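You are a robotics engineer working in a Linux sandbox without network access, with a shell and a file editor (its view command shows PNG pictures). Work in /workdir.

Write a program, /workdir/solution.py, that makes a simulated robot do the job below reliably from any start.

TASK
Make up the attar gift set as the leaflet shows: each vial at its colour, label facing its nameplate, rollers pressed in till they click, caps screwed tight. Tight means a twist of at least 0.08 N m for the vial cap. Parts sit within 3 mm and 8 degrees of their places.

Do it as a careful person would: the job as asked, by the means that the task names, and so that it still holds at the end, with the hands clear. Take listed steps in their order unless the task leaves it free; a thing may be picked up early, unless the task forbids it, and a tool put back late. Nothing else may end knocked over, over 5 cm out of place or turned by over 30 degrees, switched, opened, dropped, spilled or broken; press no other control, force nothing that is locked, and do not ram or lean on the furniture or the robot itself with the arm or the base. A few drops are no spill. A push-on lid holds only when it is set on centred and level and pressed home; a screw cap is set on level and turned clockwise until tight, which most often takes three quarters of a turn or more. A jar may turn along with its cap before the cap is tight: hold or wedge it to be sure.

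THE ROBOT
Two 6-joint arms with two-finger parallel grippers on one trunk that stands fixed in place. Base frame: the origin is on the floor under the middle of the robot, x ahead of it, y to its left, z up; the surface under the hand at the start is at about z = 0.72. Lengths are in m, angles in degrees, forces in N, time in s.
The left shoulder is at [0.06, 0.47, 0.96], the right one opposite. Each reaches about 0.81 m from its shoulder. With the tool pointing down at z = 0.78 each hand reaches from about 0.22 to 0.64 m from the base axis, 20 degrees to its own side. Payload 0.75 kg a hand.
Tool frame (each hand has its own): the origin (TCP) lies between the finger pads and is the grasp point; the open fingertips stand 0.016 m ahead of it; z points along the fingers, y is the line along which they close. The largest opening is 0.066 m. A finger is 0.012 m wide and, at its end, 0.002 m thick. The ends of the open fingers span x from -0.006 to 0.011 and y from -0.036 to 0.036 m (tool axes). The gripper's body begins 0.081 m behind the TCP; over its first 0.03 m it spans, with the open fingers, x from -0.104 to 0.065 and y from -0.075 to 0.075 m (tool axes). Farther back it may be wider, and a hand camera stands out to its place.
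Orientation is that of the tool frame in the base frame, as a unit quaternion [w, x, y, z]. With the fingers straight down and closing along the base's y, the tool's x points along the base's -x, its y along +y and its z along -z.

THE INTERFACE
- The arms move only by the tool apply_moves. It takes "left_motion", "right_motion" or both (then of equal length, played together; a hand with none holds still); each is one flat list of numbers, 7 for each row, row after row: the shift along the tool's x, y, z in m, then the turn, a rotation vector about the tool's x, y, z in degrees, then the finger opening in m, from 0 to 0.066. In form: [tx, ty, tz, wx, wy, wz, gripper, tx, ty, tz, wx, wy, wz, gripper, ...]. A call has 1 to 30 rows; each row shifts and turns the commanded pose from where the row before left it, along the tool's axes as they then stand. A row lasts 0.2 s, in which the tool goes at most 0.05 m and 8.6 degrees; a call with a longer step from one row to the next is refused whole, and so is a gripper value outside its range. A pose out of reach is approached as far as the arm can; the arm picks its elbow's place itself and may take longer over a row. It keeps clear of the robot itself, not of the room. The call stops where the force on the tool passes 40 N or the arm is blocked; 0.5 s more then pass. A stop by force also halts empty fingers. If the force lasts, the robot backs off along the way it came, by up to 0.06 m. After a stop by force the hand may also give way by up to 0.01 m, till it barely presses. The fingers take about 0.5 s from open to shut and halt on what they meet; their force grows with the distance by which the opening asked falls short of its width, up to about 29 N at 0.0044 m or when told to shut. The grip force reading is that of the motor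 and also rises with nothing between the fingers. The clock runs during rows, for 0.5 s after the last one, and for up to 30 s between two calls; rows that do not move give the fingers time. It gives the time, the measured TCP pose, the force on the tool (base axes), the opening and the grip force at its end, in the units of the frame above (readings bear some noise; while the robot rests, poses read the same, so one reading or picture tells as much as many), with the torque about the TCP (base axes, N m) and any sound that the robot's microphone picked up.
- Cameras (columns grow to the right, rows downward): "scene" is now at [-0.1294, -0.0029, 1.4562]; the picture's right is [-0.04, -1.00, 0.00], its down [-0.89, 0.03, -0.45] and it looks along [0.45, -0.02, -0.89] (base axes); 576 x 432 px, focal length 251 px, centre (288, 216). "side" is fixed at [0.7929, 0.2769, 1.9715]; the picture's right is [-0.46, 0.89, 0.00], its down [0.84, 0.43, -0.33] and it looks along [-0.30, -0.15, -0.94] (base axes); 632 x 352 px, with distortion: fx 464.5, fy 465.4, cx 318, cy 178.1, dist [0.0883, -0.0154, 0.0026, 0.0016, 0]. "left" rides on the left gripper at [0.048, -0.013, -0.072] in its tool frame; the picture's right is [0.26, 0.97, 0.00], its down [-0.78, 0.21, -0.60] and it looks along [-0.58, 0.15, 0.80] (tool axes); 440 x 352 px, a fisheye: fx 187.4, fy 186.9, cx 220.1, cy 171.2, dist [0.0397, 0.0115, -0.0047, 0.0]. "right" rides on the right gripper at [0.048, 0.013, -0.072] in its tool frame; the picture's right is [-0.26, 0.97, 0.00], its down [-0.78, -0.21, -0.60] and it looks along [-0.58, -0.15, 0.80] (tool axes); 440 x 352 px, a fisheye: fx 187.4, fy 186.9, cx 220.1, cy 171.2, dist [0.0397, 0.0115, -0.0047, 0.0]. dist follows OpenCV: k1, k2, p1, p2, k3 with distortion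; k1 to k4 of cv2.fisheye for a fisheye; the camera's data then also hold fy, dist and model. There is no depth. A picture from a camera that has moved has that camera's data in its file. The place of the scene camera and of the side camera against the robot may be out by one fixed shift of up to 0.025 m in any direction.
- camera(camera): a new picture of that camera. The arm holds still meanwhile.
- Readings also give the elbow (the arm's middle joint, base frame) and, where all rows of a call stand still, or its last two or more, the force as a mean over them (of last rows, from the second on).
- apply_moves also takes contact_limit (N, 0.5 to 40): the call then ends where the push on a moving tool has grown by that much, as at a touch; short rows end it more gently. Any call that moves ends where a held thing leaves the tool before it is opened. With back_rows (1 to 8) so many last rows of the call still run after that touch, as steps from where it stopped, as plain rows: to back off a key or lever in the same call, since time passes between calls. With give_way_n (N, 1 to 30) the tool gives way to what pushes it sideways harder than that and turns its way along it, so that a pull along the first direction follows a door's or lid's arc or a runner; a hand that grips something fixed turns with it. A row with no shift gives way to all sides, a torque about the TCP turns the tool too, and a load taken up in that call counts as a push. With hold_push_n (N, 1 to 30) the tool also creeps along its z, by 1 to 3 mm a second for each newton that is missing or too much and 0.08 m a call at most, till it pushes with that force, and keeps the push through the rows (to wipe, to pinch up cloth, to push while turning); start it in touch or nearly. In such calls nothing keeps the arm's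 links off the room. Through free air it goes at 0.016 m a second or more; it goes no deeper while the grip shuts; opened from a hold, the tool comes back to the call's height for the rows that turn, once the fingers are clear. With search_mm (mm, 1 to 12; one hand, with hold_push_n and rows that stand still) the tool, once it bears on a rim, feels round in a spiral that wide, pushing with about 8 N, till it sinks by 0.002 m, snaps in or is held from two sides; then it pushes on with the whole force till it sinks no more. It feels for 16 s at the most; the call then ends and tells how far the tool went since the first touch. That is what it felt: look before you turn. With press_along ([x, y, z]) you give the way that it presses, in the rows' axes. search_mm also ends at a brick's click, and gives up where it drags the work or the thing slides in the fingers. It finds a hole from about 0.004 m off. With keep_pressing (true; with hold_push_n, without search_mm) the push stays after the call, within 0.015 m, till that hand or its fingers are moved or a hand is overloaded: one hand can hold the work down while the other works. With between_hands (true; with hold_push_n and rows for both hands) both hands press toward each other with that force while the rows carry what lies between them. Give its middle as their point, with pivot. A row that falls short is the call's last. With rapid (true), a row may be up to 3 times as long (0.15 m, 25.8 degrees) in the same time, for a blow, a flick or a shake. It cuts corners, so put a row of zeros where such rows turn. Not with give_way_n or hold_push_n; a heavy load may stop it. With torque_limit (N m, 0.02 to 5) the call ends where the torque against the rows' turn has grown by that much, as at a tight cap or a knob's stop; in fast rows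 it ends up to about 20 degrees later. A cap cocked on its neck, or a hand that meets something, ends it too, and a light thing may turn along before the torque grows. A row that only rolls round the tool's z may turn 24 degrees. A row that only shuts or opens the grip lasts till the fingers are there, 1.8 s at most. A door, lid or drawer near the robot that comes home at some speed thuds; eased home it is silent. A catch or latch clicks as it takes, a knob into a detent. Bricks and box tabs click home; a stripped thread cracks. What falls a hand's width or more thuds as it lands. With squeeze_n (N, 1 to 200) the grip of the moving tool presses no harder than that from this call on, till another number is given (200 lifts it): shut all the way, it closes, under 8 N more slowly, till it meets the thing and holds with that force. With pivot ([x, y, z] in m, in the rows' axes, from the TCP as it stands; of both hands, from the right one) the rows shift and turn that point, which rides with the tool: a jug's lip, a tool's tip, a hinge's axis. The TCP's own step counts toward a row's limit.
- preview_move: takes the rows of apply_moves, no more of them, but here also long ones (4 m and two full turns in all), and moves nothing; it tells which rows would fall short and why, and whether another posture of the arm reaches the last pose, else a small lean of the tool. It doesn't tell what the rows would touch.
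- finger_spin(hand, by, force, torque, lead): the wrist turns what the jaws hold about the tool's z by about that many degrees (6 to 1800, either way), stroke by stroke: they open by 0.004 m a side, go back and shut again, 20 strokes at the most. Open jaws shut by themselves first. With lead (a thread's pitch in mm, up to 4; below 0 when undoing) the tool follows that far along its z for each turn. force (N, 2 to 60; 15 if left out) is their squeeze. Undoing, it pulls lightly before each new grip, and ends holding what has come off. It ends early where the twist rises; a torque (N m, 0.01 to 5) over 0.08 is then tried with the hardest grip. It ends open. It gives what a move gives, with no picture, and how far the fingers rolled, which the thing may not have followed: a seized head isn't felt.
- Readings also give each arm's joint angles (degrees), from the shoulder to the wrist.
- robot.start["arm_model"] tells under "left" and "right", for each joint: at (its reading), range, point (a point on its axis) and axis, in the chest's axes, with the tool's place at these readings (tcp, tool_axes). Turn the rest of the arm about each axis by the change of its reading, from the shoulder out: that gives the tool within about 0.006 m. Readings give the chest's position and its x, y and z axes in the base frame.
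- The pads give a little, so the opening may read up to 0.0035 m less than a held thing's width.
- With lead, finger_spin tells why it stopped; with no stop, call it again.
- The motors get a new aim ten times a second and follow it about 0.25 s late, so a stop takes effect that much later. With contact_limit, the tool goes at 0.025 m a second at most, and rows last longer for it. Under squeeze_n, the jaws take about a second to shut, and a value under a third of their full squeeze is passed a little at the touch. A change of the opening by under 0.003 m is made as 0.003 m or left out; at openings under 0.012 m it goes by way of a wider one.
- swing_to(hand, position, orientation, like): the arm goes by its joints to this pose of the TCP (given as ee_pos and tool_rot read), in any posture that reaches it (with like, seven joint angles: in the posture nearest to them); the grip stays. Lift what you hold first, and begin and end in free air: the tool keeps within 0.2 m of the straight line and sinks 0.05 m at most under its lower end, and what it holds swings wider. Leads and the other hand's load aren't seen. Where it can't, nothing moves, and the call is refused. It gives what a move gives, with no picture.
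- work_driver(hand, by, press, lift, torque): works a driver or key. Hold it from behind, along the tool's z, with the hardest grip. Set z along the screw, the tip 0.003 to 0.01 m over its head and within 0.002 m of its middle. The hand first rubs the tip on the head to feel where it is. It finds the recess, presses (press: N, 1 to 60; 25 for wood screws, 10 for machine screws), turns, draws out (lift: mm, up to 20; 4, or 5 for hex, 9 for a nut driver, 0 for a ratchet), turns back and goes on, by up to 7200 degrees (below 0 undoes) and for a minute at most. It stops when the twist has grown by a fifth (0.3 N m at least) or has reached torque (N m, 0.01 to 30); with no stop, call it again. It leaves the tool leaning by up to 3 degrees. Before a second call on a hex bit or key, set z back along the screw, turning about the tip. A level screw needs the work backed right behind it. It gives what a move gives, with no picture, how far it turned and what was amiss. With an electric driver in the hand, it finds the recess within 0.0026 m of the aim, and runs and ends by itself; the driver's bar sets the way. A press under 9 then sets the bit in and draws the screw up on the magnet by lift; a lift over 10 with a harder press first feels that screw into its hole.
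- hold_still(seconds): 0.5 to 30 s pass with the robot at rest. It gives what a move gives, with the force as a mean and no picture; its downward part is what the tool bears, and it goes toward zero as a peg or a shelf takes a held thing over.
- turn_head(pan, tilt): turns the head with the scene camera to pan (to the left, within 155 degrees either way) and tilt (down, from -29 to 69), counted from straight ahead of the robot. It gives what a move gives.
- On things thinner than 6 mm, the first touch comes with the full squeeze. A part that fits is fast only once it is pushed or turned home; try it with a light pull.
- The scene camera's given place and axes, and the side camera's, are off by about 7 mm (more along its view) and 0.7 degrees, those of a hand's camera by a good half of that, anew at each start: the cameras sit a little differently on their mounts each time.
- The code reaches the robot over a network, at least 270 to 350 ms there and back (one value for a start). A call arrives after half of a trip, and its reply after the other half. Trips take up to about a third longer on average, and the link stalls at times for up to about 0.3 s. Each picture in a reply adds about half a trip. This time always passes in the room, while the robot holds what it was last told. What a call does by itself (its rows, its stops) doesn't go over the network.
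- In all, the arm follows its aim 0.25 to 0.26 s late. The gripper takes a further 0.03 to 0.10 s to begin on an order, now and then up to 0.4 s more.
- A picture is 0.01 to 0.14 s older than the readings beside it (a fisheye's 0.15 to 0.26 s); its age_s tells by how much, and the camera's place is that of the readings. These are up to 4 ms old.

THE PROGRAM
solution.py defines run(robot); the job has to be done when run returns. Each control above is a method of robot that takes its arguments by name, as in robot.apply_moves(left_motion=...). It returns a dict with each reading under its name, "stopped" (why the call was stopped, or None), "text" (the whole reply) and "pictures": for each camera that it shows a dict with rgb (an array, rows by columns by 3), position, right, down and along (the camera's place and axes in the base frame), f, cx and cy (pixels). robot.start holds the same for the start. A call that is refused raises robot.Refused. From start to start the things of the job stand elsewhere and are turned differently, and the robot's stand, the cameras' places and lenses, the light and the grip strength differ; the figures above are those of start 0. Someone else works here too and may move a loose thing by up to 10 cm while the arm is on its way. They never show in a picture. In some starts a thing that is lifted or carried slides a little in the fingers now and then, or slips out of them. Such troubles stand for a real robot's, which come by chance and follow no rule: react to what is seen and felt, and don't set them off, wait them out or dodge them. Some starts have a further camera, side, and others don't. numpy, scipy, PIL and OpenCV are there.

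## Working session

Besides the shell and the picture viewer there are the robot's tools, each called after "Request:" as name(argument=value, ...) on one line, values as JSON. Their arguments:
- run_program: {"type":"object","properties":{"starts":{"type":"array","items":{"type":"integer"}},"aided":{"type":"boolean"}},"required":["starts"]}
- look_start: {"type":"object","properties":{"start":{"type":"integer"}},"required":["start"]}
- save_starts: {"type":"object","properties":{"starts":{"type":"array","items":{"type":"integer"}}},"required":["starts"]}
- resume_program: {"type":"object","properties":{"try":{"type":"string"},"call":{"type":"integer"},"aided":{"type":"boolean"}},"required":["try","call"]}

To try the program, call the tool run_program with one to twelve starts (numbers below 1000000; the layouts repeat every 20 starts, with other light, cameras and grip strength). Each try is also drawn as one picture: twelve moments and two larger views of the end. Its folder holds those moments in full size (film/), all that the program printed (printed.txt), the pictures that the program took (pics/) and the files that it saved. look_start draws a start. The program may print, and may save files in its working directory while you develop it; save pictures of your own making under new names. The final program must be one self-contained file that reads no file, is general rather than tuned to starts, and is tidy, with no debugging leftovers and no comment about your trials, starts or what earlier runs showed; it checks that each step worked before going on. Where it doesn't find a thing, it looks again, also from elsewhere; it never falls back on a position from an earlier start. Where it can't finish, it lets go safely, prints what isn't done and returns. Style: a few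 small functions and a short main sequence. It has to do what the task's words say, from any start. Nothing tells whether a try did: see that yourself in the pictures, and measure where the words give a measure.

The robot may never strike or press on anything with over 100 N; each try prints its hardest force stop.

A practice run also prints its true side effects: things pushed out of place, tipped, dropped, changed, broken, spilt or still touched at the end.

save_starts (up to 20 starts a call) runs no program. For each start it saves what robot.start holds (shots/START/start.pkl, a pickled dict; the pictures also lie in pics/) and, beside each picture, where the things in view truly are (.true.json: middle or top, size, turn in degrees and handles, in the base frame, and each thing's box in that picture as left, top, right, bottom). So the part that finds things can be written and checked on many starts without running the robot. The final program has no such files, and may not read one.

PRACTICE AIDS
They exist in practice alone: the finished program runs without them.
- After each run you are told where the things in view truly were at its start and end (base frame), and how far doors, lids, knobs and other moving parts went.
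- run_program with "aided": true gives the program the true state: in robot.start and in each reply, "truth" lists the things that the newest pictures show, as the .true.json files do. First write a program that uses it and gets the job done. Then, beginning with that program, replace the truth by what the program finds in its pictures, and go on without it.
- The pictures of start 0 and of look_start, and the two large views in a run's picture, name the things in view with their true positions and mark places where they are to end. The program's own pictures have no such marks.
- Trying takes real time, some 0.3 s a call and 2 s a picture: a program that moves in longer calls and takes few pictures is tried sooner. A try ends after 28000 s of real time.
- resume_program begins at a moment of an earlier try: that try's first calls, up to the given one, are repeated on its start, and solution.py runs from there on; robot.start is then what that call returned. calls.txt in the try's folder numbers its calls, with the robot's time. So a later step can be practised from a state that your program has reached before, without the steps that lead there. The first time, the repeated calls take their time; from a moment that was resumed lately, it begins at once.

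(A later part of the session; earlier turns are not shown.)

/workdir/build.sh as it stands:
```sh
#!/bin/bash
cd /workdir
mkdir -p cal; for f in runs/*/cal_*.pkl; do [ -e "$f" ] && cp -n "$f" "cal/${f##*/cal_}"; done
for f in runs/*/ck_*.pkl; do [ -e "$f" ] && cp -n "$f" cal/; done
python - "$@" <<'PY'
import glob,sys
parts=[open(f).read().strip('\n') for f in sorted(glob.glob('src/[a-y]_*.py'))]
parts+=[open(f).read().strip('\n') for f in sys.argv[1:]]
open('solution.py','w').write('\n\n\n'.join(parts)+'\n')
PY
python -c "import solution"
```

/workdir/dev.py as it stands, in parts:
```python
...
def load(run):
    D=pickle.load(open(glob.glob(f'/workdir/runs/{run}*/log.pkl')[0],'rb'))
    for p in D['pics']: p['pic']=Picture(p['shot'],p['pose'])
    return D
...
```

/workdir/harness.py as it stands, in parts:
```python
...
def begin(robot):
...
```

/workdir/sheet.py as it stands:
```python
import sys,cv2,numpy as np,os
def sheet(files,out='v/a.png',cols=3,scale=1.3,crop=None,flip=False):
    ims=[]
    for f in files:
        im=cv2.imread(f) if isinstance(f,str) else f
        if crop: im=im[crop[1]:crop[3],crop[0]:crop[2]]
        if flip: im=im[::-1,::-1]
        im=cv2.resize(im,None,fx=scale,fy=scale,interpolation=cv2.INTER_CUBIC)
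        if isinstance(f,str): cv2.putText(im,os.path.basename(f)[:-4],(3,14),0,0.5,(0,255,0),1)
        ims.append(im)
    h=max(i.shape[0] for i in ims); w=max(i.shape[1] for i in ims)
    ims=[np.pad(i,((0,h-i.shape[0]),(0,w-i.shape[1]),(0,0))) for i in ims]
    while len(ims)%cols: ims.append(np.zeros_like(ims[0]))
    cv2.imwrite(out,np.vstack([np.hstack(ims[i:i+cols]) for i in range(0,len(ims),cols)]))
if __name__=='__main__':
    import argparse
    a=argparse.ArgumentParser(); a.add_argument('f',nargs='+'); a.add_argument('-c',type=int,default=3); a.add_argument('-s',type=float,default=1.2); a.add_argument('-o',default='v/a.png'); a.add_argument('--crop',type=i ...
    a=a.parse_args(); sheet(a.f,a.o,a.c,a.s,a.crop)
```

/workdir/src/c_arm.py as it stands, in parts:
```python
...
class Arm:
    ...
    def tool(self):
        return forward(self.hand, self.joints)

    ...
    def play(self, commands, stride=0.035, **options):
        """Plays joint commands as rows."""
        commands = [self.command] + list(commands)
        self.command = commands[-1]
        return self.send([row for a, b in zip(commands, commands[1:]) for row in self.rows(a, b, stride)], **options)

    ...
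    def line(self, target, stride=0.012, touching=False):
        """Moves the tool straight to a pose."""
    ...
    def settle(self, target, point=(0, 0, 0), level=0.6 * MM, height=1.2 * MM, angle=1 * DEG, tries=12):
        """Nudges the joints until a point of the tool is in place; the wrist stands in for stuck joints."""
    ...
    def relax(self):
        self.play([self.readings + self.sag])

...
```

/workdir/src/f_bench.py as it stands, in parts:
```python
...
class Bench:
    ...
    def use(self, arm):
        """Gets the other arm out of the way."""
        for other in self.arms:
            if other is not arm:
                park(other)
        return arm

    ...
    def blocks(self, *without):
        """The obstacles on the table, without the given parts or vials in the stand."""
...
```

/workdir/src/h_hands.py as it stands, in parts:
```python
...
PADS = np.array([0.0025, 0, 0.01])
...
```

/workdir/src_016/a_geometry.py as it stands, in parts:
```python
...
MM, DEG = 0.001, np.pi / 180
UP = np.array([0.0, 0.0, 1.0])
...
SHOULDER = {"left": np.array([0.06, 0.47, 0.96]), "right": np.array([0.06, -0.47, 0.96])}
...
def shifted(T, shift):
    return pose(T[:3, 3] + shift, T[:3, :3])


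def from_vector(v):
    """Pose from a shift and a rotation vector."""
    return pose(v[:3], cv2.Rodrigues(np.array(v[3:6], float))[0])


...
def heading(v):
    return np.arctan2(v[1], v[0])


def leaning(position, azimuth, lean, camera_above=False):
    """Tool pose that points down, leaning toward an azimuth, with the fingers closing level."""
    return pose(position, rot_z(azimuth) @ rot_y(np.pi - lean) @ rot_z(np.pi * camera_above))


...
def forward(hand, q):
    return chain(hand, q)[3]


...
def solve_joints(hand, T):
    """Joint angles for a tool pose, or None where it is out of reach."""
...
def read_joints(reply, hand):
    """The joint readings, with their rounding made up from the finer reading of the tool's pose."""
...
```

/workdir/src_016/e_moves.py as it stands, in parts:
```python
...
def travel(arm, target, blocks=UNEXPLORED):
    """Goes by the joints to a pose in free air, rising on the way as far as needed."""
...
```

```bash
cd /workdir && cut -c1-260 runs/022_start1/out.txt | head -150; ls runs/022_start1 | head -30
```

```text
stand [471.83  40.45 744.     0.     0.   -44.26] calls 2
[ 0.24 -0.19  0.31 -1.4   0.21  0.55] [ 1.51 -3.31 -6.97  0.35  0.09  0.09]
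[ 0.59  0.05  0.38 -2.69  0.81 -2.94] [-1.52  2.94  7.8   0.14 -0.01 -0.22]
survey ['cap 0.94 [0.3 0.2]', 'cap 0.85 [0.36 0.33]', 'khus 0.82 [ 0.47 -0.18]', 'cap 0.80 [0.27 0.04]', 'rose 0.76 [ 0.51 -0.1 ]', 'jasmine 0.63 [ 0.46 -0.23]', 'roller 0.63 [0.66 0.07]', 'roller 0.57 [0.6  0.07]', 'roller 0.55 [0.37 0.17]', 'roller 0.54 [0.5
CHECKPOINT survey call 28 t 58.6
PLAN stand left final pitch 8 cost 1.9  [0.47 0.04 0.74] [ 0.34 -0.05  0.74] cam z -0.14 -0.14
   fit fit_stand score 0.99 count 383 [-0.65  0.08 -0.56 -0.04  0.29  0.21]
   fit stand n31 est [471.42  40.96 732.  ] tilt 0 yaw -44 true-est [3.58 3.04 0.  ] tilt 0 yaw -45.0
   fit fit_stand score 0.84 count 423 [ 0.53  0.4  -0.14 -0.    0.05  0.17]
   fit stand n33 est [472.08  40.88 732.  ] tilt 0 yaw -44 true-est [2.92 3.12 0.  ] tilt 0 yaw -45.0
   fit fit_stand score 0.96 count 439 [ 0.    0.4   0.53  0.04  0.22 -0.35]
   fit stand n54 est [340.  -44.6 732. ] tilt 0 yaw 0 true-est [4.  2.6 0. ] tilt 0 yaw 0.0
   inspected(3, 0.63) rose n61 est [506.76 -99.83 748.69] tilt 0 yaw -144 true-est [3.24 3.83 1.31] tilt 0 yaw -142.0
PLAN rose right final pitch 10 cost 0.1  [ 0.51 -0.1   0.72] [ 0.28 -0.04  0.74] cam z -0.17 -0.17
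   fit fit_resting score 0.88 count 64 [ 0.23  0.71  0.24 -0.01  0.02  1.09]
   fit find_in_hand score 0.83 count 94 [ 0.48  0.16  0.04 -0.45 -0.24 -0.03]
   held rose n69 est [ 505.75 -102.07  781.25] tilt 0 yaw -142 true-est [3.25 3.07 0.75] tilt 0 yaw -142.0
   fit fit_stand score 0.88 count 279 [-0.64  0.37 -0.05  0.23  0.23 -0.36]
   fit stand n71 est [339.36 -44.24 732.  ] tilt 0 yaw 0 true-est [4.64 2.24 0.  ] tilt 0 yaw 0.0
   fit find_in_hand score 0.49 count 43 [ 0.04  0.19  0.02 -0.13  0.26  0.02]
   held rose n71 est [287.28 -47.21 795.29] tilt 1 yaw 0 true-est [ 3.72  3.21 -0.29] tilt 1 yaw 0.0
      n76 edge out -1.0 side 1.1 z -6.8 Fz 1.7
      n77 edge out 4.9 side 1.0 z -6.2 Fz -3.1
      n78 edge out 7.3 side 1.9 z -11.1 Fz 4.8
      n79 edge out 8.5 side 1.9 z -15.8 Fz 7.8
    tilt_in rose OK
   released rose n83 est [278.63 -51.63 758.17] tilt 0 yaw 0 true-est [ 3.37  2.63 -0.17] tilt 0 yaw 0.0
CHECKPOINT 100 call 84 t 170.4
   inspected(3, 0.58) jasmine n90 est [ 457.2  -226.91  748.63] tilt 0 yaw -14 true-est [4.8  2.91 1.37] tilt 0 yaw -19.0
PLAN jasmine right final pitch 0 cost 0.0  [ 0.46 -0.23  0.72] [ 0.34 -0.04  0.74] cam z 0.00 -0.00
   fit fit_resting score 0.68 count 41 [ 0.27 -0.62 -0.17  0.04  0.03  0.86]
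   fit find_in_hand score 0.61 count 61 [-0.81  0.21 -0.07 -0.8  -3.44  0.45]
   held jasmine n99 est [ 457.73 -226.57  782.98] tilt 3 yaw -13 true-est [4.27 2.57 2.02] tilt 0 yaw -17.0
   fit fit_stand score 0.54 count 242 [-5.83 -3.3  -0.64  0.13  0.21  1.3 ]
   fit stand n101 est [333.53 -47.54 732.  ] tilt 0 yaw 1 true-est [ 4.47 -0.46  0.  ] tilt 0 yaw 1.0
   fit find_in_hand score 0.59 count 59 [-0.04  0.03 -0.02 -0.01 -0.02  0.03]
   held jasmine n101 est [340.91 -47.67 793.1 ] tilt 1 yaw 0 true-est [ 4.09  2.67 -0.1 ] tilt 4 yaw -4.0
      n105 edge out -2.5 side 1.1 z -2.7 Fz 2.7
      n106 edge out 2.8 side 2.3 z -0.7 Fz -3.3
      n107 edge out 1.9 side 1.8 z -8.4 Fz 1.8
      n108 edge out 3.4 side 2.4 z -15.7 Fz 3.6
    tilt_in jasmine OK
   released jasmine n112 est [332.93 -51.51 758.22] tilt 0 yaw 1 true-est [ 4.07  0.51 -0.22] tilt 0 yaw 0.0
CHECKPOINT 110 call 113 t 221.4
   inspected(4, 0.74) khus n121 est [ 474.31 -177.84  748.6 ] tilt 0 yaw 127 true-est [3.69 3.84 1.4 ] tilt 0 yaw 129.0
PLAN khus right final pitch 0 cost 0.0  [ 0.47 -0.18  0.72] [ 0.39 -0.05  0.74] cam z -0.00 0.00
   fit fit_resting score 0.84 count 53 [-0.05  0.57 -0.08 -0.   -0.01  2.5 ]
   fit find_in_hand score 0.82 count 89 [ 0.51  0.27  0.04  0.13 -0.17 -0.55]
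   held khus n131 est [ 471.46 -180.88  784.12] tilt 0 yaw 130 true-est [4.54 3.88 1.88] tilt 0 yaw 129.0
   fit fit_stand score 0.36 count 77 [-1.07 -3.33  0.39 -0.04 -0.16 -0.89]
TROUBLE n133 the stand is not where it was seen
   released khus n142 est [ 448.96 -120.77  748.81] tilt 0 yaw 90 true-est [4.04 2.77 1.19] tilt 0 yaw 90.0
   fit fit_stand score 0.98 count 308 [-0.18  0.42 -0.23  0.16 -0.1  -0.17]
   fit stand n147 est [332.71 -53.98 732.  ] tilt 0 yaw 1 true-est [4.29 2.98 0.  ] tilt 0 yaw 0.0
survey ['cap 0.95 [0.3 0.2]', 'cap 0.89 [0.27 0.04]', 'khus 0.87 [ 0.45 -0.12]', 'cap 0.86 [0.36 0.33]', 'roller 0.70 [0.6  0.07]', 'roller 0.53 [0.37 0.17]', 'roller 0.53 [ 0.64 -0.16]', 'roller 0.52 [0.57 0.2 ]', 'roller 0.48 [ 0.65 -0.26]', 'roller 0.43 [ 0
   inspected(4, 0.75) khus n180 est [ 449.4  -121.22  749.23] tilt 0 yaw 90 true-est [3.6  3.22 0.77] tilt 0 yaw 90.0
PLAN khus right final pitch 0 cost 0.0  [ 0.45 -0.12  0.72] [ 0.39 -0.05  0.74] cam z -0.00 0.00
   fit fit_resting score 0.86 count 51 [ 1.78  2.77 -0.01 -0.01 -0.    2.64]
   fit find_in_hand score 0.88 count 92 [ 2.45  0.24  0.19 -0.27 -0.4   0.04]
   held khus n188 est [ 452.73 -121.64  785.13] tilt 0 yaw 93 true-est [4.27 3.64 0.87] tilt 0 yaw 92.0
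   fit fit_stand score 0.87 count 188 [ 0.17 -0.44 -0.17  0.12  0.02 -0.3 ]
   fit stand n190 est [332.89 -54.41 732.  ] tilt 0 yaw 0 true-est [4.11 3.41 0.  ] tilt 0 yaw 0.0
   fit find_in_hand score 0.82 count 76 [ 0.04 -0.01  0.01 -0.15  0.09 -0.09]
   held khus n190 est [387.43 -54.25 792.23] tilt 0 yaw 1 true-est [3.57 3.25 0.77] tilt 1 yaw 0.0
      n194 edge out -4.8 side -0.4 z -3.5 Fz 3.5
      n195 edge out 0.9 side -0.1 z -2.6 Fz -4.2
      n196 edge out -0.2 side 0.0 z -9.1 Fz 2.7
      n197 edge out -0.5 side -0.2 z -16.3 Fz 1.6
    tilt_in khus OK
   released khus n201 est [389.12 -53.53 757.7 ] tilt 0 yaw 0 true-est [3.88 2.53 0.3 ] tilt 0 yaw 0.0
CHECKPOINT 111 call 202 t 405.0
   inspected(3, 0.71) roller n209 est [597.15  67.44 726.86] tilt 90 yaw 66 true-est [2.85 3.56 0.14] tilt 90 yaw -115.0
PLAN roller left stage pitch 90 cost 9.7 ends [0.59 0.06 0.73] [0.39 0.05 0.73] cam z -0.50 -0.00
   fit fit_resting score 0.85 count 34 [-0.33 -0.78 -0.26 -0.    0.    1.54]
   released roller n232 est [389.61  61.87 726.26] tilt 90 yaw 60 true-est [-3.61  7.13  0.74] tilt 90 yaw 149.0
TROUBLE n236 the roller is not where it was seen
   fit fit_stand score 0.95 count 269 [-0.29  1.54 -0.3   0.07 -0.07 -0.09]
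   fit stand n241 est [332.85 -54.17 732.  ] tilt 0 yaw 1 true-est [3.15 3.17 0.  ] tilt 0 yaw 0.0
survey ['cap 0.94 [0.3 0.2]', 'cap 0.91 [0.36 0.33]', 'cap 0.91 [0.27 0.04]', 'jasmine 0.40 [0.5  0.16]', 'khus 0.40 [ 0.66 -0.24]', 'roller 0.60 [0.38 0.07]', 'roller 0.57 [0.37 0.17]', 'roller 0.54 [0.66 0.07]', 'roller 0.53 [0.57 0.2 ]', 'roller 0.51 [0.65 
   inspected(3, 0.71) roller n273 est [382.41  66.25 727.88] tilt 90 yaw 60 true-est [ 3.59  2.75 -0.88] tilt 90 yaw 149.0
PLAN roller left final pitch 55 cost 0.5  [0.38 0.06 0.73] [ 0.28 -0.05  0.78] cam z -0.57 0.82
   fit fit_resting score 0.54 count 19 [-0.46 -0.02 -0.36  0.   -0.    0.15]
   fit fit_stand score 0.87 count 82 [-1.1   0.73  0.14  0.03  0.01  0.03]
   fit stand n285 est [331.75 -53.44 732.  ] tilt 0 yaw 1 true-est [4.25 2.44 0.  ] tilt 0 yaw 0.0
   fit find_in_hand score 0.83 count 45 [ 0.79  0.14  0.07 -0.   -0.38 -0.  ]
   held roller n285 est [308.25 -22.69 818.96] tilt 1 yaw -134 true-est [ 3.75  2.69 -0.96] tilt 1 yaw 12.0
   axis n285 neck score 0.95 [0.54 0.37]
      n291 edge out -2.5 side 0.6 z -3.0 Fz 2.9
      n292 edge out -1.3 side 1.0 z -3.8 Fz 3.4
      n293 edge out -1.3 side 0.9 z -3.8 Fz 4.3
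      n294 edge out -2.2 side 2.9 z -3.9 Fz 4.1
    tilt_in roller MISSED
   fit fit_stand score 0.94 count 98 [ 0.41 -0.72  0.01  0.07  0.08  0.16]
   fit stand n297 est [332.16 -54.16 732.  ] tilt 0 yaw 1 true-est [4.84 2.16 0.  ] tilt 0 yaw 0.0
   fit find_in_hand score 0.76 count 35 [-0.17  0.09 -0.03  0.   -0.09  0.01]
   held roller n297 est [310.09 -22.24 824.18] tilt 0 yaw -134 true-est [ 3.91  2.24 -0.18] tilt 7 yaw 12.0
   axis n297 neck score 0.97 [ 0.07 -0.75]
      n302 edge out -4.0 side 1.5 z 0.1 Fz 5.9
      n303 edge out -0.9 side 2.2 z -0.3 Fz 2.1
      n304 edge out 0.1 side 1.3 z -4.4 Fz 4.8
      n305 edge out -3.6 side 3.7 z -3.7 Fz 3.0
    tilt_in roller MISSED
   fit fit_stand score 0.91 count 110 [ 0.71 -1.96 -0.02  0.05  0.05  0.97]
   fit stand n308 est [332.89 -56.11 732.  ] tilt 0 yaw 2 true-est [4.11 2.11 0.  ] tilt 0 yaw 1.0
   fit find_in_hand score 0.83 count 39 [-0.07 -0.04 -0.06  0.    0.29  0.  ]
   held roller n308 est [310.86 -22.4  826.45] tilt 1 yaw -134 true-est [ 3.14  2.4  -0.45] tilt 9 yaw 12.0
   axis n308 neck score 0.95 [ 0.05 -0.63]
      n314 edge out -3.6 side -0.4 z -3.4 Fz 2.4
      n315 edge out 0.7 side 0.8 z -4.1 Fz 1.6
      n316 edge out -0.2 side 0.9 z -4.2 Fz 3.5
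      n317 edge out -3.7 side 3.7 z -3.8 Fz 4.9
    tilt_in roller MISSED
   fit fit_stand score 0.93 count 114 [-0.48 -2.96  0.15  0.08  0.12  1.27]
   fit stand n320 est [332.51 -59.08 732.  ] tilt 0 yaw 3 true-est [4.49 3.08 0.  ] tilt 0 yaw 2.0
   fit find_in_hand score 0.77 count 36 [-0.1   0.   -0.02  0.    0.17  0.  ]
   held roller n320 est [311.33 -20.75 823.96] tilt 0 yaw -134 true-est [ 3.67  2.75 -0.96] tilt 10 yaw 12.0
   axis n320 neck score 0.97 [-0.24 -0.43]
      n326 edge out -3.1 side -2.5 z -4.3 Fz 2.8
      n327 edge out -1.5 side -0.7 z -4.5 Fz 4.0
      n328 edge out -1.9 side -1.4 z -4.4 Fz 3.6
      n329 edge out -4.8 side 0.4 z -4.6 Fz 4.6
    tilt_in roller OK
   released roller n333 est [279.87 -59.24 793.9 ] tilt 0 yaw -133 true-est [ 1.13  1.24 -1.9 ] tilt 0 yaw 3.0
CHECKPOINT 211 call 334 t 654.1
   fit fit_stand score 0.93 count 221 [-0.04  0.19  0.23  0.11  0.57 -0.44]
   fit stand n337 est [332.46 -58.89 732.  ] tilt 0 yaw 3 true-est [4.54 2.89 0.  ] tilt 0 yaw 2.0
   axis n337 roller score 0.81 [0.54 0.05]
  [343 apply_moves] 672.0 None ['heard: snap']
CHECKPOINT 311 call 345 t 676.1
   inspected(3, 0.59) roller n352 est [368.14 168.93 726.9 ] tilt 90 yaw -48 true-est [3.86 2.07 0.1 ] tilt 90 yaw 130.0
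PLAN roller left stage pitch 75 cost 3.9  [0.36 0.18 0.73] [0.33 0.13 0.73] cam z 0.26 0.26
   fit fit_resting score 0.59 count 20 [-0.16  0.83 -0.21 -0.   -0.    1.04]
   released roller n371 est [330.82 118.06 726.84] tilt 90 yaw -90 true-est [2.18 1.94 0.16] tilt 90 yaw 179.0
   inspected(3, 0.69) roller n377 est [329.43 117.73 726.61] tilt 90 yaw -88 true-est [3.57 2.27 0.39] tilt 90 yaw 179.0
PLAN roller right final pitch 55 cost 0.3  [0.33 0.13 0.73] [ 0.33 -0.06  0.78] cam z -0.57 0.82
   fit fit_resting score 0.95 count 38 [-0.4   0.99  0.11 -0.    0.   -0.65]
   fit fit_stand score 0.94 count 159 [ 1.69 -0.02  0.93  0.29 -0.16 -0.49]
   fit stand n393 est [334.15 -58.83 732.  ] tilt 0 yaw 2 true-est [2.85 2.83 0.  ] tilt 0 yaw 2.0
   fit find_in_hand score 0.56 count 28 [-0.09 -0.11  0.02 -0.01 -0.57 -0.02]
   held roller n393 est [370.83 -77.89 820.78] tilt 0 yaw 152 true-est [4.17 2.89 1.22] tilt 0 yaw -17.0
   axis n393 neck score 0.80 [0.03 0.02]
      n398 edge out -2.7 side -0.8 z -1.3 Fz 2.1
      n399 edge out -2.1 side -1.0 z -2.3 Fz 4.5
      n400 edge out -1.7 side -1.2 z -2.4 Fz 6.2
      n401 edge out 2.2 side -1.1 z -3.4 Fz -3.3
      n402 edge out 0.5 side -1.1 z -5.0 Fz -0.5
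      n403 edge out 1.4 side -0.3 z -5.2 Fz 4.4
    tilt_in roller OK
   released roller n407 est [333.15 -57.93 793.27] tilt 0 yaw 152 true-est [ 4.85  1.93 -1.27] tilt 0 yaw -18.0
CHECKPOINT 321 call 408 t 791.7
calls.txt
ck_170.4000_0.3978_0.4718_0.9816_0.2785_-0.0468_0.8161.pkl
ck_221.4000_0.3977_0.4718_0.9816_0.3340_-0.0431_0.8202.pkl
ck_405.0000_0.4003_0.4726_0.9807_0.3962_-0.0495_0.8189.pkl
ck_58.6000_0.3997_0.4702_0.9762_0.3073_-0.1754_0.9026.pkl
ck_654.1000_0.2868_-0.0477_0.8398_0.4043_-0.4659_0.9850.pkl
ck_676.1000_0.4007_0.4725_0.9827_0.2752_-0.0554_0.8658.pkl
ck_791.7000_0.4022_0.4777_0.9807_0.3511_-0.0593_0.8484.pkl
ck_811.1000_0.4022_0.4777_0.9808_0.3330_-0.0552_0.8658.pkl
film
film.png
log.pkl
out.txt
pics
printed.txt
solution.py
```

```bash
cd /workdir && for s in 3 4; do echo == $s; grep -a "PLAN\|held\|edge out\|tilt_in\|TROUBLE\|fit stand\|apply_moves\|inspected" runs/022_start$s/out.txt | cut -c1-150 | awk '/roller/{exit} {print}' | head -110; done
```

```text
== 3
PLAN stand left final pitch 16 cost 1.9  [0.47 0.03 0.74] [ 0.34 -0.06  0.74] cam z -0.28 -0.28
   fit stand n31 est [464.85  27.45 732.  ] tilt 0 yaw 17 true-est [5.15 2.55 0.  ] tilt 0 yaw 16.0
   fit stand n33 est [465.47  26.64 732.  ] tilt 0 yaw 17 true-est [4.53 3.36 0.  ] tilt 0 yaw 16.0
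  [40 apply_moves] 81.9 stopped in row 7 (left hand): the held thing left the tool; the commanded pose is now the measured one ['stopped in row 7 (lef
TROUBLE n40 the hand was stopped or lost what it held
   fit stand n45 est [465.86  25.46 732.  ] tilt 0 yaw 16 true-est [4.14 2.54 0.  ] tilt 0 yaw 15.0
PLAN stand left final pitch 8 cost 2.0  [0.47 0.03 0.74] [ 0.34 -0.02  0.74] cam z -0.14 -0.14
   fit stand n73 est [464.17  25.68 732.  ] tilt 0 yaw 16 true-est [5.83 2.32 0.  ] tilt 0 yaw 15.0
   fit stand n75 est [464.75  25.86 732.  ] tilt 0 yaw 16 true-est [5.25 2.14 0.  ] tilt 0 yaw 15.0
   fit stand n101 est [342.28 -15.1  732.  ] tilt 0 yaw 45 true-est [3.72 3.1  0.  ] tilt 0 yaw 45.0
   inspected(4, 0.76) rose n110 est [431.53 -92.51 749.8 ] tilt 0 yaw -82 true-est [3.47 3.51 0.2 ] tilt 0 yaw -83.0
PLAN rose right final pitch 0 cost 0.0  [ 0.43 -0.09  0.72] [ 0.3  -0.06  0.74] cam z 0.00 -0.00
   held rose n120 est [432.28 -92.44 787.81] tilt 1 yaw -81 true-est [2.72 3.44 0.19] tilt 0 yaw -82.0
   fit stand n122 est [341.73 -14.84 732.  ] tilt 0 yaw 46 true-est [4.27 2.84 0.  ] tilt 0 yaw 45.0
   held rose n122 est [301.74 -51.97 796.41] tilt 0 yaw 45 true-est [ 3.26  3.97 -0.41] tilt 0 yaw 44.0
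      n127 edge out -2.7 side -0.7 z -3.4 Fz 7.5
      n128 edge out 4.3 side -1.0 z -4.8 Fz -3.7
      n129 edge out 5.0 side -1.9 z -12.7 Fz 4.3
      n130 edge out 5.3 side -2.0 z -15.8 Fz 10.7
    tilt_in rose OK
   inspected(5, 0.55) jasmine n145 est [ 491.06 -105.19  749.26] tilt 0 yaw 64 true-est [3.94 4.19 0.74] tilt 0 yaw 66.0
PLAN jasmine right final pitch 10 cost 0.1  [ 0.49 -0.11  0.72] [ 0.34 -0.01  0.74] cam z -0.17 -0.17
   held jasmine n160 est [ 490.83 -106.02  781.76] tilt 2 yaw 65 true-est [3.17 3.02 1.24] tilt 1 yaw 65.0
   fit stand n162 est [340.56 -21.22 732.  ] tilt 0 yaw 46 true-est [3.44 3.22 0.  ] tilt 0 yaw 45.0
   held jasmine n162 est [336.24 -11.81 797.67] tilt 4 yaw 46 true-est [ 4.76  3.81 -2.67] tilt 1 yaw 45.0
      n167 edge out -4.8 side 2.0 z -0.2 Fz 7.9
      n168 edge out 1.5 side -0.1 z -0.1 Fz -5.0
      n169 edge out -1.6 side 1.1 z -2.4 Fz 17.2
      n170 edge out 6.4 side -0.3 z -3.6 Fz -5.6
      n171 edge out 5.1 side 0.9 z -6.8 Fz 8.9
    tilt_in jasmine MISSED
   fit stand n174 est [343.1  -24.29 732.  ] tilt 0 yaw 45 true-est [3.9  3.29 0.  ] tilt 0 yaw 44.0
   held jasmine n174 est [335.41 -21.71 791.7 ] tilt 1 yaw 46 true-est [ 4.59  3.71 -2.7 ] tilt 4 yaw 45.0
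      n180 edge out -4.9 side 1.4 z -0.3 Fz 8.3
      n181 edge out 2.1 side -0.1 z -1.4 Fz -4.7
      n182 edge out -1.0 side 1.5 z -2.2 Fz 12.7
      n183 edge out 6.6 side -1.5 z -4.0 Fz -5.5
      n184 edge out 6.0 side -0.8 z -7.0 Fz 11.8
    tilt_in jasmine MISSED
   fit stand n187 est [344.9  -28.98 732.  ] tilt 0 yaw 45 true-est [3.1  3.98 0.  ] tilt 0 yaw 44.0
   held jasmine n187 est [338.87 -24.1  793.66] tilt 0 yaw 46 true-est [ 4.13  5.1  -2.66] tilt 4 yaw 45.0
      n191 edge out -4.4 side 0.3 z -0.6 Fz 7.1
      n192 edge out 3.2 side -1.2 z -3.4 Fz -4.1
      n193 edge out 2.5 side -1.1 z -7.4 Fz 7.4
      n194 edge out 7.9 side -1.5 z -7.2 Fz -1.9
      n195 edge out 6.6 side -0.2 z -7.6 Fz 9.6
    tilt_in jasmine MISSED
   fit stand n198 est [346.4 -34.7 732. ] tilt 0 yaw 44 true-est [3.6 3.7 0. ] tilt 0 yaw 43.0
   held jasmine n198 est [341.37 -28.86 793.24] tilt 3 yaw 45 true-est [ 5.63  5.86 -2.24] tilt 4 yaw 44.0
      n202 edge out -6.2 side 1.2 z -1.1 Fz 4.8
      n203 edge out -0.5 side -0.2 z -2.2 Fz -2.6
      n204 edge out -1.0 side 0.5 z -9.0 Fz 2.6
      n205 edge out -3.1 side 1.6 z -13.6 Fz 3.8
    tilt_in jasmine OK
   inspected(4, 0.64) khus n218 est [ 413.   -169.05  749.81] tilt 0 yaw -27 true-est [3.   4.05 0.19] tilt 0 yaw -28.0
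PLAN khus right final pitch 10 cost 0.1  [ 0.41 -0.17  0.72] [0.39 0.   0.74] cam z -0.17 -0.17
   held khus n226 est [ 412.8  -168.55  783.91] tilt 1 yaw -28 true-est [3.2  3.55 0.09] tilt 0 yaw -28.0
  [227 apply_moves] 416.2 stopped in row 7 (right hand): the held thing left the tool; the commanded pose is now the measured one ['stopped in row 7 (
TROUBLE n227 the arm was stopped on its way
   fit stand n233 est [349.53 -29.54 732.  ] tilt 0 yaw 44 true-est [3.47 2.54 0.  ] tilt 0 yaw 43.0
TROUBLE n268 the khus is not where it was seen
   fit stand n274 est [349.11 -29.9  732.  ] tilt 0 yaw 44 true-est [3.89 2.9  0.  ] tilt 0 yaw 43.0
   inspected(3, 0.61) khus n305 est [ 366.33 -104.03  732.3 ] tilt 90 yaw -169 true-est [ 2.67  4.03 -0.3 ] tilt 90 yaw -161.0
PLAN khus right stage pitch 42 cost 7.7  [ 0.4  -0.1   0.73] [ 0.39 -0.12  0.72] cam z -0.74 0.67
  [309 apply_moves] 588.2 stopped in row 7 (right hand): the force on the tool passed its limit at 40 N (the readings are from after the stop); the co
TROUBLE n309 the hand was stopped or lost what it held
  [310 apply_moves] 590.1 None ['stops so far: 1, the hardest at 40 N']
  [311 apply_moves] 595.1 None ['stops so far: 1, the hardest at 40 N']
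  [312 apply_moves] 599.2 None ['stops so far: 1, the hardest at 40 N']
  [314 apply_moves] 603.5 None ['stops so far: 1, the hardest at 40 N']
   fit stand n315 est [352.63 -22.27 732.  ] tilt 0 yaw 43 true-est [4.37 3.27 0.  ] tilt 0 yaw 43.0
  [316 apply_moves] 607.4 None ['stops so far: 1, the hardest at 40 N']
  [318 apply_moves] 610.5 None ['stops so far: 1, the hardest at 40 N']
  [320 apply_moves] 613.3 None ['stops so far: 1, the hardest at 40 N']
  [322 apply_moves] 616.2 None ['stops so far: 1, the hardest at 40 N']
  [324 apply_moves] 619.9 None ['stops so far: 1, the hardest at 40 N']
  [326 apply_moves] 623.0 None ['stops so far: 1, the hardest at 40 N']
  [328 apply_moves] 626.6 None ['stops so far: 1, the hardest at 40 N']
  [329 apply_moves] 629.0 None ['stops so far: 1, the hardest at 40 N']
  [331 apply_moves] 633.0 None ['stops so far: 1, the hardest at 40 N']
  [333 apply_moves] 635.7 None ['stops so far: 1, the hardest at 40 N']
  [335 apply_moves] 638.4 None ['stops so far: 1, the hardest at 40 N']
  [337 apply_moves] 641.6 None ['stops so far: 1, the hardest at 40 N']
  [339 apply_moves] 644.3 None ['stops so far: 1, the hardest at 40 N']
  [341 apply_moves] 655.1 None ['stops so far: 1, the hardest at 40 N']
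  [343 apply_moves] 657.9 None ['stops so far: 1, the hardest at 40 N']
  [345 apply_moves] 663.4 None ['stops so far: 1, the hardest at 40 N']
   inspected(3, 0.65) khus n346 est [ 366.29 -104.22  732.44] tilt 90 yaw -169 true-est [ 2.71  4.22 -0.44] tilt 90 yaw -161.0
TROUBLE n346 the khus cannot be brought to its place
  [347 apply_moves] 666.7 None ['stops so far: 1, the hardest at 40 N']
  [348 apply_moves] 669.8 None ['stops so far: 1, the hardest at 40 N']
  [349 apply_moves] 673.9 None ['stops so far: 1, the hardest at 40 N']
  [351 apply_moves] 678.1 None ['stops so far: 1, the hardest at 40 N']
   fit stand n352 est [352.49 -22.23 732.  ] tilt 0 yaw 43 true-est [4.51 3.23 0.  ] tilt 0 yaw 43.0
  [353 apply_moves] 682.0 None ['stops so far: 1, the hardest at 40 N']
  [355 apply_moves] 684.9 None ['stops so far: 1, the hardest at 40 N']
  [357 apply_moves] 688.4 None ['stops so far: 1, the hardest at 40 N']
  [359 apply_moves] 691.2 None ['stops so far: 1, the hardest at 40 N']
  [361 apply_moves] 694.9 None ['stops so far: 1, the hardest at 40 N']
  [363 apply_moves] 698.0 None ['stops so far: 1, the hardest at 40 N']
  [365 apply_moves] 701.6 None ['stops so far: 1, the hardest at 40 N']
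  [366 apply_moves] 703.9 None ['stops so far: 1, the hardest at 40 N']
  [368 apply_moves] 707.5 None ['stops so far: 1, the hardest at 40 N']
  [370 apply_moves] 710.2 None ['stops so far: 1, the hardest at 40 N']
  [372 apply_moves] 712.9 None ['stops so far: 1, the hardest at 40 N']
  [374 apply_moves] 716.0 None ['stops so far: 1, the hardest at 40 N']
  [376 apply_moves] 718.6 None ['stops so far: 1, the hardest at 40 N']
  [378 apply_moves] 728.3 None ['stops so far: 1, the hardest at 40 N']
  [380 apply_moves] 731.1 None ['stops so far: 1, the hardest at 40 N']
  [382 apply_moves] 736.4 None ['stops so far: 1, the hardest at 40 N']
== 4
PLAN stand left final pitch 0 cost 1.0  [0.42 0.08 0.74] [ 0.34 -0.    0.74] cam z 0.00 0.00
   fit stand n31 est [419.46  75.98 732.  ] tilt 0 yaw 107 true-est [-1.46 -4.98  0.  ] tilt 0 yaw 106.0
   fit stand n33 est [420.05  75.97 732.  ] tilt 0 yaw 108 true-est [-2.05 -4.97  0.  ] tilt 0 yaw 106.0
   fit stand n58 est [339.5   -0.57 732.  ] tilt 0 yaw 122 true-est [-2.5  -4.43  0.  ] tilt 0 yaw 121.0
   inspected(3, 0.63) rose n65 est [ 499.55 -149.61  749.01] tilt 0 yaw -129 true-est [-4.55 -4.39  0.99] tilt 0 yaw -127.0
PLAN rose right final pitch 0 cost 0.0  [ 0.5  -0.15  0.72] [ 0.37 -0.05  0.74] cam z 0.00 -0.00
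   held rose n74 est [ 501.64 -147.68  782.3 ] tilt 0 yaw -129 true-est [-4.64 -5.32  1.7 ] tilt 0 yaw -128.0
   fit stand n76 est [339.38  -1.98 732.  ] tilt 0 yaw 121 true-est [-2.38 -3.02  0.  ] tilt 0 yaw 121.0
   held rose n76 est [371.16 -45.73 798.64] tilt 1 yaw 122 true-est [-3.16 -4.27  0.36] tilt 1 yaw 123.0
      n79 edge out -2.4 side 0.7 z -4.1 Fz 1.3
      n80 edge out 3.3 side 0.4 z -3.6 Fz -3.9
      n81 edge out 4.5 side -0.2 z -10.7 Fz 3.9
      n82 edge out 5.8 side -0.0 z -16.7 Fz 3.8
    tilt_in rose OK
   inspected(4, 0.64) jasmine n95 est [ 527.04 -222.87  749.28] tilt 0 yaw -131 true-est [-6.04 -5.13  0.72] tilt 0 yaw -134.0
PLAN jasmine right final pitch 0 cost 0.0  [ 0.53 -0.22  0.72] [ 0.34 -0.    0.74] cam z -0.00 0.00
   held jasmine n105 est [ 524.6  -222.78  782.98] tilt 0 yaw -130 true-est [-5.6  -5.22  1.02] tilt 0 yaw -133.0
   fit stand n107 est [338.28  -8.08 732.  ] tilt 0 yaw 121 true-est [-3.28 -3.92  0.  ] tilt 0 yaw 120.0
   held jasmine n107 est [340.8   -0.91 796.56] tilt 1 yaw 121 true-est [-2.8  -5.09 -3.56] tilt 1 yaw 121.0
      n113 edge out -6.2 side 1.8 z -0.8 Fz 7.0
      n114 edge out -1.1 side 1.3 z -1.4 Fz -4.3
      n115 edge out -0.4 side 1.2 z -9.3 Fz 8.3
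      n116 edge out -0.1 side 1.5 z -13.3 Fz 7.2
    tilt_in jasmine OK
   inspected(5, 0.64) khus n131 est [ 432.21 -200.99  749.25] tilt 0 yaw -67 true-est [-6.21 -4.01  0.75] tilt 0 yaw -69.0
PLAN khus right final pitch 10 cost 0.1  [ 0.43 -0.2   0.72] [0.31 0.04 0.74] cam z -0.17 -0.17
   held khus n139 est [ 431.02 -201.96  784.1 ] tilt 6 yaw -67 true-est [-7.02 -4.04 -1.1 ] tilt 1 yaw -67.0
   fit stand n142 est [339.16  -9.37 732.  ] tilt 0 yaw 122 true-est [-2.16 -3.63  0.  ] tilt 0 yaw 121.0
   held khus n142 est [313.81  37.83 793.08] tilt 3 yaw 121 true-est [-1.81 -2.83 -6.08] tilt 6 yaw 121.0
      n154 edge out -6.1 side 0.7 z 2.7 Fz 7.4
      n155 edge out -1.4 side 1.1 z 3.6 Fz -4.4
      n156 edge out -5.9 side -0.5 z 1.0 Fz 13.2
      n157 edge out -1.8 side -1.0 z 2.5 Fz -4.3
      n158 edge out -8.7 side -0.6 z 0.3 Fz 12.2
    tilt_in khus MISSED
   fit stand n161 est [338.94  -0.95 732.  ] tilt 0 yaw 120 true-est [-1.94 -4.05  0.  ] tilt 0 yaw 120.0
   held khus n161 est [307.61  38.45 794.69] tilt 1 yaw 122 true-est [-2.61 -3.45 -5.69] tilt 9 yaw 121.0
      n173 edge out -9.0 side 2.1 z 3.5 Fz 6.4
      n174 edge out -3.9 side 3.3 z 4.8 Fz -5.2
      n175 edge out -12.3 side 5.8 z 3.1 Fz 12.2
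      n176 edge out -8.3 side 7.4 z 6.1 Fz -4.5
      n177 edge out -15.2 side 9.1 z 3.1 Fz 11.2
    tilt_in khus MISSED
TROUBLE n180 the stand is not where it was seen
   fit stand n201 est [344.95   7.86 732.  ] tilt 0 yaw 118 true-est [-3.95 -3.86  0.  ] tilt 0 yaw 117.0
   inspected(7, 0.68) khus n241 est [455.03   7.61 749.99] tilt 0 yaw 63 true-est [-2.03 -5.61  0.01] tilt 0 yaw 62.0
PLAN khus left final pitch 20 cost 0.5  [0.46 0.01 0.72] [0.32 0.06 0.74] cam z -0.34 -0.34
   held khus n251 est [454.63   9.52 784.59] tilt 1 yaw 66 true-est [-1.63 -5.52  0.41] tilt 0 yaw 63.0
   fit stand n253 est [343.81   8.99 732.  ] tilt 0 yaw 118 true-est [-2.81 -4.99  0.  ] tilt 0 yaw 117.0
   held khus n253 est [320.73  53.8  799.01] tilt 1 yaw 118 true-est [-1.73 -3.8  -5.01] tilt 1 yaw 117.0
      n261 edge out -7.7 side -0.0 z 1.6 Fz 12.5
      n262 edge out -2.9 side -1.0 z 2.8 Fz -4.1
      n263 edge out -4.6 side -0.9 z -8.6 Fz 6.7
      n264 edge out -6.1 side -0.0 z -11.5 Fz 12.9
    tilt_in khus MISSED
   fit stand n267 est [343.46   3.67 732.  ] tilt 0 yaw 118 true-est [ 1.54 -1.67  0.  ] tilt 0 yaw 117.0
   held khus n267 est [318.89  60.08 795.69] tilt 0 yaw 118 true-est [-1.89 -3.08 -4.69] tilt 1 yaw 118.0
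      n272 edge out -5.3 side 1.3 z 3.9 Fz 14.8
      n273 edge out -0.1 side -0.1 z 3.9 Fz -3.5
      n274 edge out -5.6 side 0.7 z 2.2 Fz 22.9
      n275 edge out 1.6 side -0.7 z 1.9 Fz -4.3
      n276 edge out 0.5 side -0.3 z 1.4 Fz 21.9
    tilt_in khus MISSED
   fit stand n279 est [345.5    0.68 732.  ] tilt 0 yaw 118 true-est [ 2.5  -1.68  0.  ] tilt 0 yaw 117.0
TROUBLE n279 the khus has shifted in the fingers
   fit stand n299 est [351.33   3.21 732.  ] tilt 0 yaw 118 true-est [-3.33 -4.21  0.  ] tilt 0 yaw 117.0
   inspected(4, 0.69) khus n333 est [385.63 117.37 750.13] tilt 0 yaw 150 true-est [-1.63 -4.37 -0.13] tilt 0 yaw 149.0
PLAN khus left final pitch 0 cost 0.0  [0.39 0.12 0.72] [0.33 0.05 0.74] cam z -0.00 0.00
   held khus n344 est [384.01 119.88 784.32] tilt 0 yaw 152 true-est [-1.01 -4.88  0.68] tilt 0 yaw 149.0
   fit stand n346 est [351.48   3.2  732.  ] tilt 0 yaw 118 true-est [-3.48 -4.2   0.  ] tilt 0 yaw 117.0
   held khus n346 est [324.39  52.88 790.26] tilt 1 yaw 118 true-est [-1.39 -4.88  0.74] tilt 0 yaw 115.0
      n352 edge out -3.8 side 0.4 z -2.8 Fz 0.9
      n353 edge out 3.2 side 0.0 z -1.8 Fz -4.5
      n354 edge out 2.2 side -0.4 z -8.3 Fz 2.1
      n355 edge out 4.0 side -2.2 z -16.3 Fz 3.2
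    tilt_in khus OK
```

```bash
cd /workdir && tail -25 runs/022_start3/printed.txt | cut -c1-300; cat > t29.py <<'E'
from dev import *
rows=[]
for s in (1,3,4,6,7,12):
    D=pickle.load(open(f'runs/022_start{s}/log.pkl','rb'))
    st=pickle.load(open(f'shots/{s}/start.pkl','rb'))
    cmd={h:forward(h,read_joints(st,h)) for h in('left','right')};prev=st
    for _,n,name,kw,r in D['log']:
        for h in('left','right'):
            if name=='apply_moves' and h+'_motion' in kw:
                c0=solve_joints(h,cmd[h])
                for row in np.reshape(kw[h+'_motion'],(-1,7)): cmd[h]=cmd[h]@from_vector(np.r_[row[:3],row[3:6]*DEG])
                if r['stopped']: cmd[h]=forward(h,read_joints(r,h));continue
                c1=solve_joints(h,cmd[h]);q0,q1=read_joints(prev,h),read_joints(r,h)
                if c0 is not None and c1 is not None: rows.append(np.r_[s,n,h=='left',c0,c1,q0,q1,len(kw[h+'_motion'])//7])
        prev=r
R=np.array(rows);np.save('v/joint.npy',R)
c0,c1,q0,q1=(R[:,3+6*k:9+6*k]/DEG for k in range(4))
sel=np.flatnonzero((R[:,0]==1)&(R[:,1]>284)&(R[:,1]<331))
for i in sel: print(int(R[i,1]),'dc',c1[i]-c0[i],'dq',q1[i]-q0[i],'trail',c1[i]-q1[i])
E
python t29.py
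```

```text
 887.4 None ['stops so far: 1, the hardest at 40 N']
  [459 apply_moves] 890.5 None ['stops so far: 1, the hardest at 40 N']
END [1, 1, 0] troubles 8
Traceback (most recent call last):
  File "/workdir/t29.py", line 13, in <module>
    c1=solve_joints(h,cmd[h]);q0,q1=read_joints(prev,h),read_joints(r,h)
                                    ~~~~~~~~~~~^^^^^^^^
  File "/workdir/src/a_geometry.py", line 124, in read_joints
    q = np.delete(reply[hand + "_joint angles"], 2) * DEG
                  ~~~~~^^^^^^^^^^^^^^^^^^^^^^^^
KeyError: 'left_joint angles'
```

```bash
cd /workdir && sed -i 's/^        prev=r$/        if "left_joint angles" in r: prev=r/' t29.py && python t29.py
```

```text
286 dc [-4.72  0.21 -0.15 -2.55 -3.76 -1.53] dq [-4.64  0.13 -0.   -2.32 -3.21 -1.7 ] trail [-0.11  0.15  0.44 -1.12 -0.59  0.57]
287 dc [ -5.69  -4.62  -2.75  21.93  -6.62 -16.86] dq [ -5.68  -2.91  -2.32  20.9   -6.71 -16.4 ] trail [-0.12 -1.56  0.01 -0.09 -0.49  0.11]
288 dc [-0.13  0.95  0.36  0.46 -0.5  -0.33] dq [-0.07  0.02 -0.16  0.73 -0.88 -0.09] trail [-0.18 -0.64  0.53 -0.36 -0.11 -0.13]
289 dc [-0.07  0.02 -0.16 -0.13  0.73 -0.35] dq [-0.05 -0.01  0.01  0.28  0.6  -0.5 ] trail [-0.21 -0.61  0.36 -0.76  0.02  0.02]
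290 dc [-0.08 -0.01  0.01 -0.16 -0.47  0.22] dq [-0.08 -0.01  0.03 -0.3  -0.16  0.19] trail [-0.2  -0.6   0.34 -0.62 -0.3   0.05]
291 dc [ 0.59  2.   -0.58 -0.59 -0.09  0.96] dq [ 0.09  0.97 -0.15 -0.63 -0.43  0.59] trail [ 0.29  0.43 -0.09 -0.59  0.05  0.42]
292 dc [-0.9   0.39 -0.45  0.4   0.19 -0.83] dq [-0.06  0.31 -0.41 -0.08  0.19 -0.18] trail [-0.54  0.51 -0.14 -0.11  0.05 -0.23]
293 dc [ 0.31  0.07  0.07 -0.02  0.07  0.56] dq [-0.01 -0.    0.01  0.01  0.    0.09] trail [-0.22  0.59 -0.08 -0.13  0.12  0.23]
294 dc [  6.4    4.95   2.39 -22.61   6.18  19.24] dq [  6.07   5.02   1.8  -22.2    6.2   19.01] trail [ 0.11  0.52  0.51 -0.55  0.1   0.46]
295 dc [-0.09 -5.16  0.74  1.16  1.08 -2.75] dq [ 0.18 -2.87 -0.09  1.29  1.5  -3.01] trail [-0.16 -1.77  1.33 -0.68 -0.32  0.72]
296 dc [ 4.83 -0.9   1.27  1.85  3.46  2.61] dq [ 4.59 -1.21  1.8   1.41  3.    2.41] trail [ 0.08 -1.46  0.8  -0.25  0.14  0.92]
298 dc [-5.54  2.87 -1.79 -2.27 -3.85 -2.68] dq [-5.31  0.74 -0.48 -1.91 -3.66 -1.61] trail [-0.15  0.67 -0.5  -0.61 -0.05 -0.15]
299 dc [ -5.54  -4.28  -3.32  22.18  -6.19 -17.42] dq [ -5.55  -1.87  -4.02  21.6   -5.77 -17.31] trail [-0.14 -1.73  0.2  -0.03 -0.47 -0.27]
300 dc [ 0.63  1.05  0.24 -0.64  0.83  0.24] dq [ 0.35 -0.04  0.   -0.11  0.33 -0.19] trail [ 0.15 -0.65  0.44 -0.55  0.04  0.17]
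301 dc [-0.48 -0.04  0.    0.25 -0.22 -0.19] dq [-0.09 -0.01  0.    0.01  0.1   0.  ] trail [-0.24 -0.68  0.44 -0.32 -0.29 -0.03]
302 dc [-0.16  1.2   1.02  0.27 -1.43  0.74] dq [-0.16  0.06  0.43  0.32 -1.26  0.4 ] trail [-0.24  0.47  1.03 -0.37 -0.46  0.31]
303 dc [-0.33  0.27 -1.58 -0.23  0.67 -1.09] dq [-0.26  0.53 -0.94  0.07  0.46 -0.9 ] trail [-0.31  0.2   0.39 -0.67 -0.25  0.13]
304 dc [ 0.31  0.53  0.52 -0.11 -0.59  0.73] dq [-0.1   0.3   0.3  -0.3  -0.5   0.59] trail [ 0.1   0.43  0.6  -0.48 -0.34  0.26]
305 dc [  6.     4.74   2.15 -22.34   6.21  19.03] dq [  6.28   4.54   2.37 -22.11   5.7   18.9 ] trail [-0.18  0.62  0.38 -0.71  0.18  0.39]
306 dc [ 0.16 -5.27  1.01  1.47  0.96 -2.91] dq [ 0.08 -2.7   0.03  1.31  1.33 -2.99] trail [-0.1  -1.95  1.35 -0.55 -0.2   0.47]
307 dc [ 4.88 -1.19  1.79  1.49  3.68  3.28] dq [ 4.86 -1.63  2.1   1.    3.57  2.89] trail [-0.07 -1.52  1.04 -0.07 -0.09  0.85]
309 dc [-5.73  3.25 -2.81 -1.76 -3.97 -3.32] dq [-5.64  1.37 -1.71 -1.39 -3.5  -2.5 ] trail [-0.16  0.37 -0.06 -0.43 -0.56  0.03]
310 dc [ -5.51  -4.23  -3.12  22.28  -6.23 -17.15] dq [ -5.57  -2.22  -3.41  22.07  -6.2  -17.2 ] trail [-0.1  -1.65  0.23 -0.23 -0.59  0.07]
311 dc [ 0.44  0.96  0.39 -0.55  0.6   0.18] dq [ 0.23 -0.02 -0.02  0.    0.09 -0.11] trail [ 0.11 -0.67  0.63 -0.78 -0.08  0.36]
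312 dc [-0.43 -0.02 -0.02  0.29  0.01 -0.11] dq [-0.03  0.    0.01 -0.09  0.02  0.22] trail [-0.29 -0.69  0.61 -0.39 -0.1   0.03]
313 dc [-0.06  0.    0.01 -0.09  0.06  0.2 ] dq [-0.09 -0.    0.01 -0.    0.   -0.01] trail [-0.26 -0.69  0.61 -0.48 -0.04  0.24]
314 dc [ 0.18  1.53  0.62 -0.49 -1.11  0.57] dq [-0.05  0.53  0.41 -0.09 -0.82  0.49] trail [-0.04  0.31  0.82 -0.89 -0.33  0.32]
315 dc [-0.56  0.19 -0.83 -0.11 -0.39 -0.5 ] dq [-0.37  0.47 -0.74 -0.12 -0.01 -0.89] trail [-0.23  0.03  0.72 -0.88 -0.72  0.71]
316 dc [0.35 0.3  0.39 0.06 0.14 0.23] dq [ 0.14  0.01  0.06 -0.18  0.04  0.29] trail [-0.03  0.31  1.04 -0.64 -0.62  0.64]
317 dc [  6.02   4.73   1.96 -22.37   6.15  19.11] dq [  6.26   4.72   1.96 -22.     5.76  18.41] trail [-0.26  0.33  1.05 -1.01 -0.23  1.34]
318 dc [ 0.18 -4.93  0.59  1.57  1.28 -3.56] dq [ 0.12 -2.82  0.7   0.89  1.21 -2.32] trail [-0.2  -1.78  0.94 -0.32 -0.16  0.1 ]
319 dc [ 4.96 -1.74  2.69  1.46  3.29  4.16] dq [ 5.08 -1.9   2.73  1.31  3.41  3.71] trail [-0.32 -1.62  0.9  -0.18 -0.29  0.55]
321 dc [-6.22  3.65 -3.84 -1.82 -4.05 -4.04] dq [-6.28  2.02 -3.51 -1.2  -3.51 -3.9 ] trail [-0.26  0.01  0.58 -0.8  -0.82  0.42]
322 dc [ -5.35  -4.48  -2.73  22.16  -5.93 -16.8 ] dq [ -5.63  -2.61  -2.88  21.61  -5.88 -16.7 ] trail [ 0.03 -1.86  0.73 -0.25 -0.87  0.32]
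323 dc [ 0.44  0.97  0.36  0.78  0.21 -0.67] dq [ 0.44 -0.13  0.01  1.19 -0.07 -0.7 ] trail [ 0.03 -0.76  1.08 -0.67 -0.59  0.35]
324 dc [-0.03  1.17  0.01 -1.44  0.41  1.1 ] dq [ 0.01  0.27 -0.01 -1.09  0.06  0.51] trail [-0.01  0.14  1.1  -1.01 -0.24  0.94]
325 dc [-0.2  -1.   -0.01  0.28  0.07 -0.31] dq [-0.02  0.02  0.01 -0.11  0.39  0.29] trail [-0.18 -0.88  1.08 -0.62 -0.56  0.34]
326 dc [-0.08  1.43  0.95 -0.47 -1.41  0.88] dq [-0.1   0.35  1.06 -0.31 -1.31  0.9 ] trail [-0.16  0.2   0.98 -0.78 -0.66  0.31]
327 dc [-0.45  0.06  0.07 -0.23 -0.68 -0.34] dq [-0.05  0.04  0.14 -0.57 -0.69  0.  ] trail [-0.56  0.23  0.9  -0.43 -0.65 -0.03]
328 dc [ 0.29  0.23 -0.94  0.51  0.79  0.01] dq [-0.02 -0.05 -0.03  0.29  0.2  -0.1 ] trail [-0.25  0.5  -0.01 -0.2  -0.06  0.08]
329 dc [  6.27   4.5    3.24 -22.92   5.45  19.67] dq [  6.15   4.35   2.79 -22.39   5.16  18.8 ] trail [-0.13  0.65  0.43 -0.73  0.24  0.95]
330 dc [0. 0. 0. 0. 0. 0.] dq [ 0.15  0.13 -0.01 -0.32  0.43  0.  ] trail [-0.28  0.53  0.45 -0.42 -0.2   0.95]
```

```bash
cd /workdir && cat > exp.py <<'E'
def main(robot):
    bench, extra = begin(robot)
    for arm in bench.arms:
        bench.use(arm)
        for lean, cam, p in ((55, True, (0.31, -0.03, 0.87)), (0, False, (0.33, -0.03 if arm.hand == 'right' else 0.03, 0.87))):
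            T = leaning(np.array(p), heading(np.array(p) - SHOULDER[arm.hand]), lean * DEG, cam)
            travel(arm, T, bench.blocks())
            print(arm.hand, lean, arm.joints / DEG)
            for k in range(5):
                arm.line(shifted(T, 0.01 * UP)); arm.line(T); arm.settle(T, PADS)
                if k % 2: arm.relax()
                print(' start trail', (arm.command - arm.readings) / DEG, 'sag', arm.sag / DEG, 'st', arm.stiction[1] / DEG)
                for step in range(4):
                    q0, p0 = arm.joints, arm.tool[:3, 3]
                    c = arm.command.copy(); c[1] = max(c[1], q0[1] - arm.offset[1] + arm.sag[1] + 0.8 * arm.stiction[1]) + 0.25 * DEG
                    arm.play([c], 0.004)
                    q1 = arm.joints; only = q0.copy(); only[1] = q1[1]
                    print('    dq', (q1 - q0) / DEG, 'dz %.1f' % ((arm.tool[2, 3] - p0[2]) * 1e3), 'off arc', (arm.tool[:3, 3] - forward(arm.hand, only)[:3, 3]) * 1e3)
E
./build.sh harness.py exp.py
```

```text
(no output)
```

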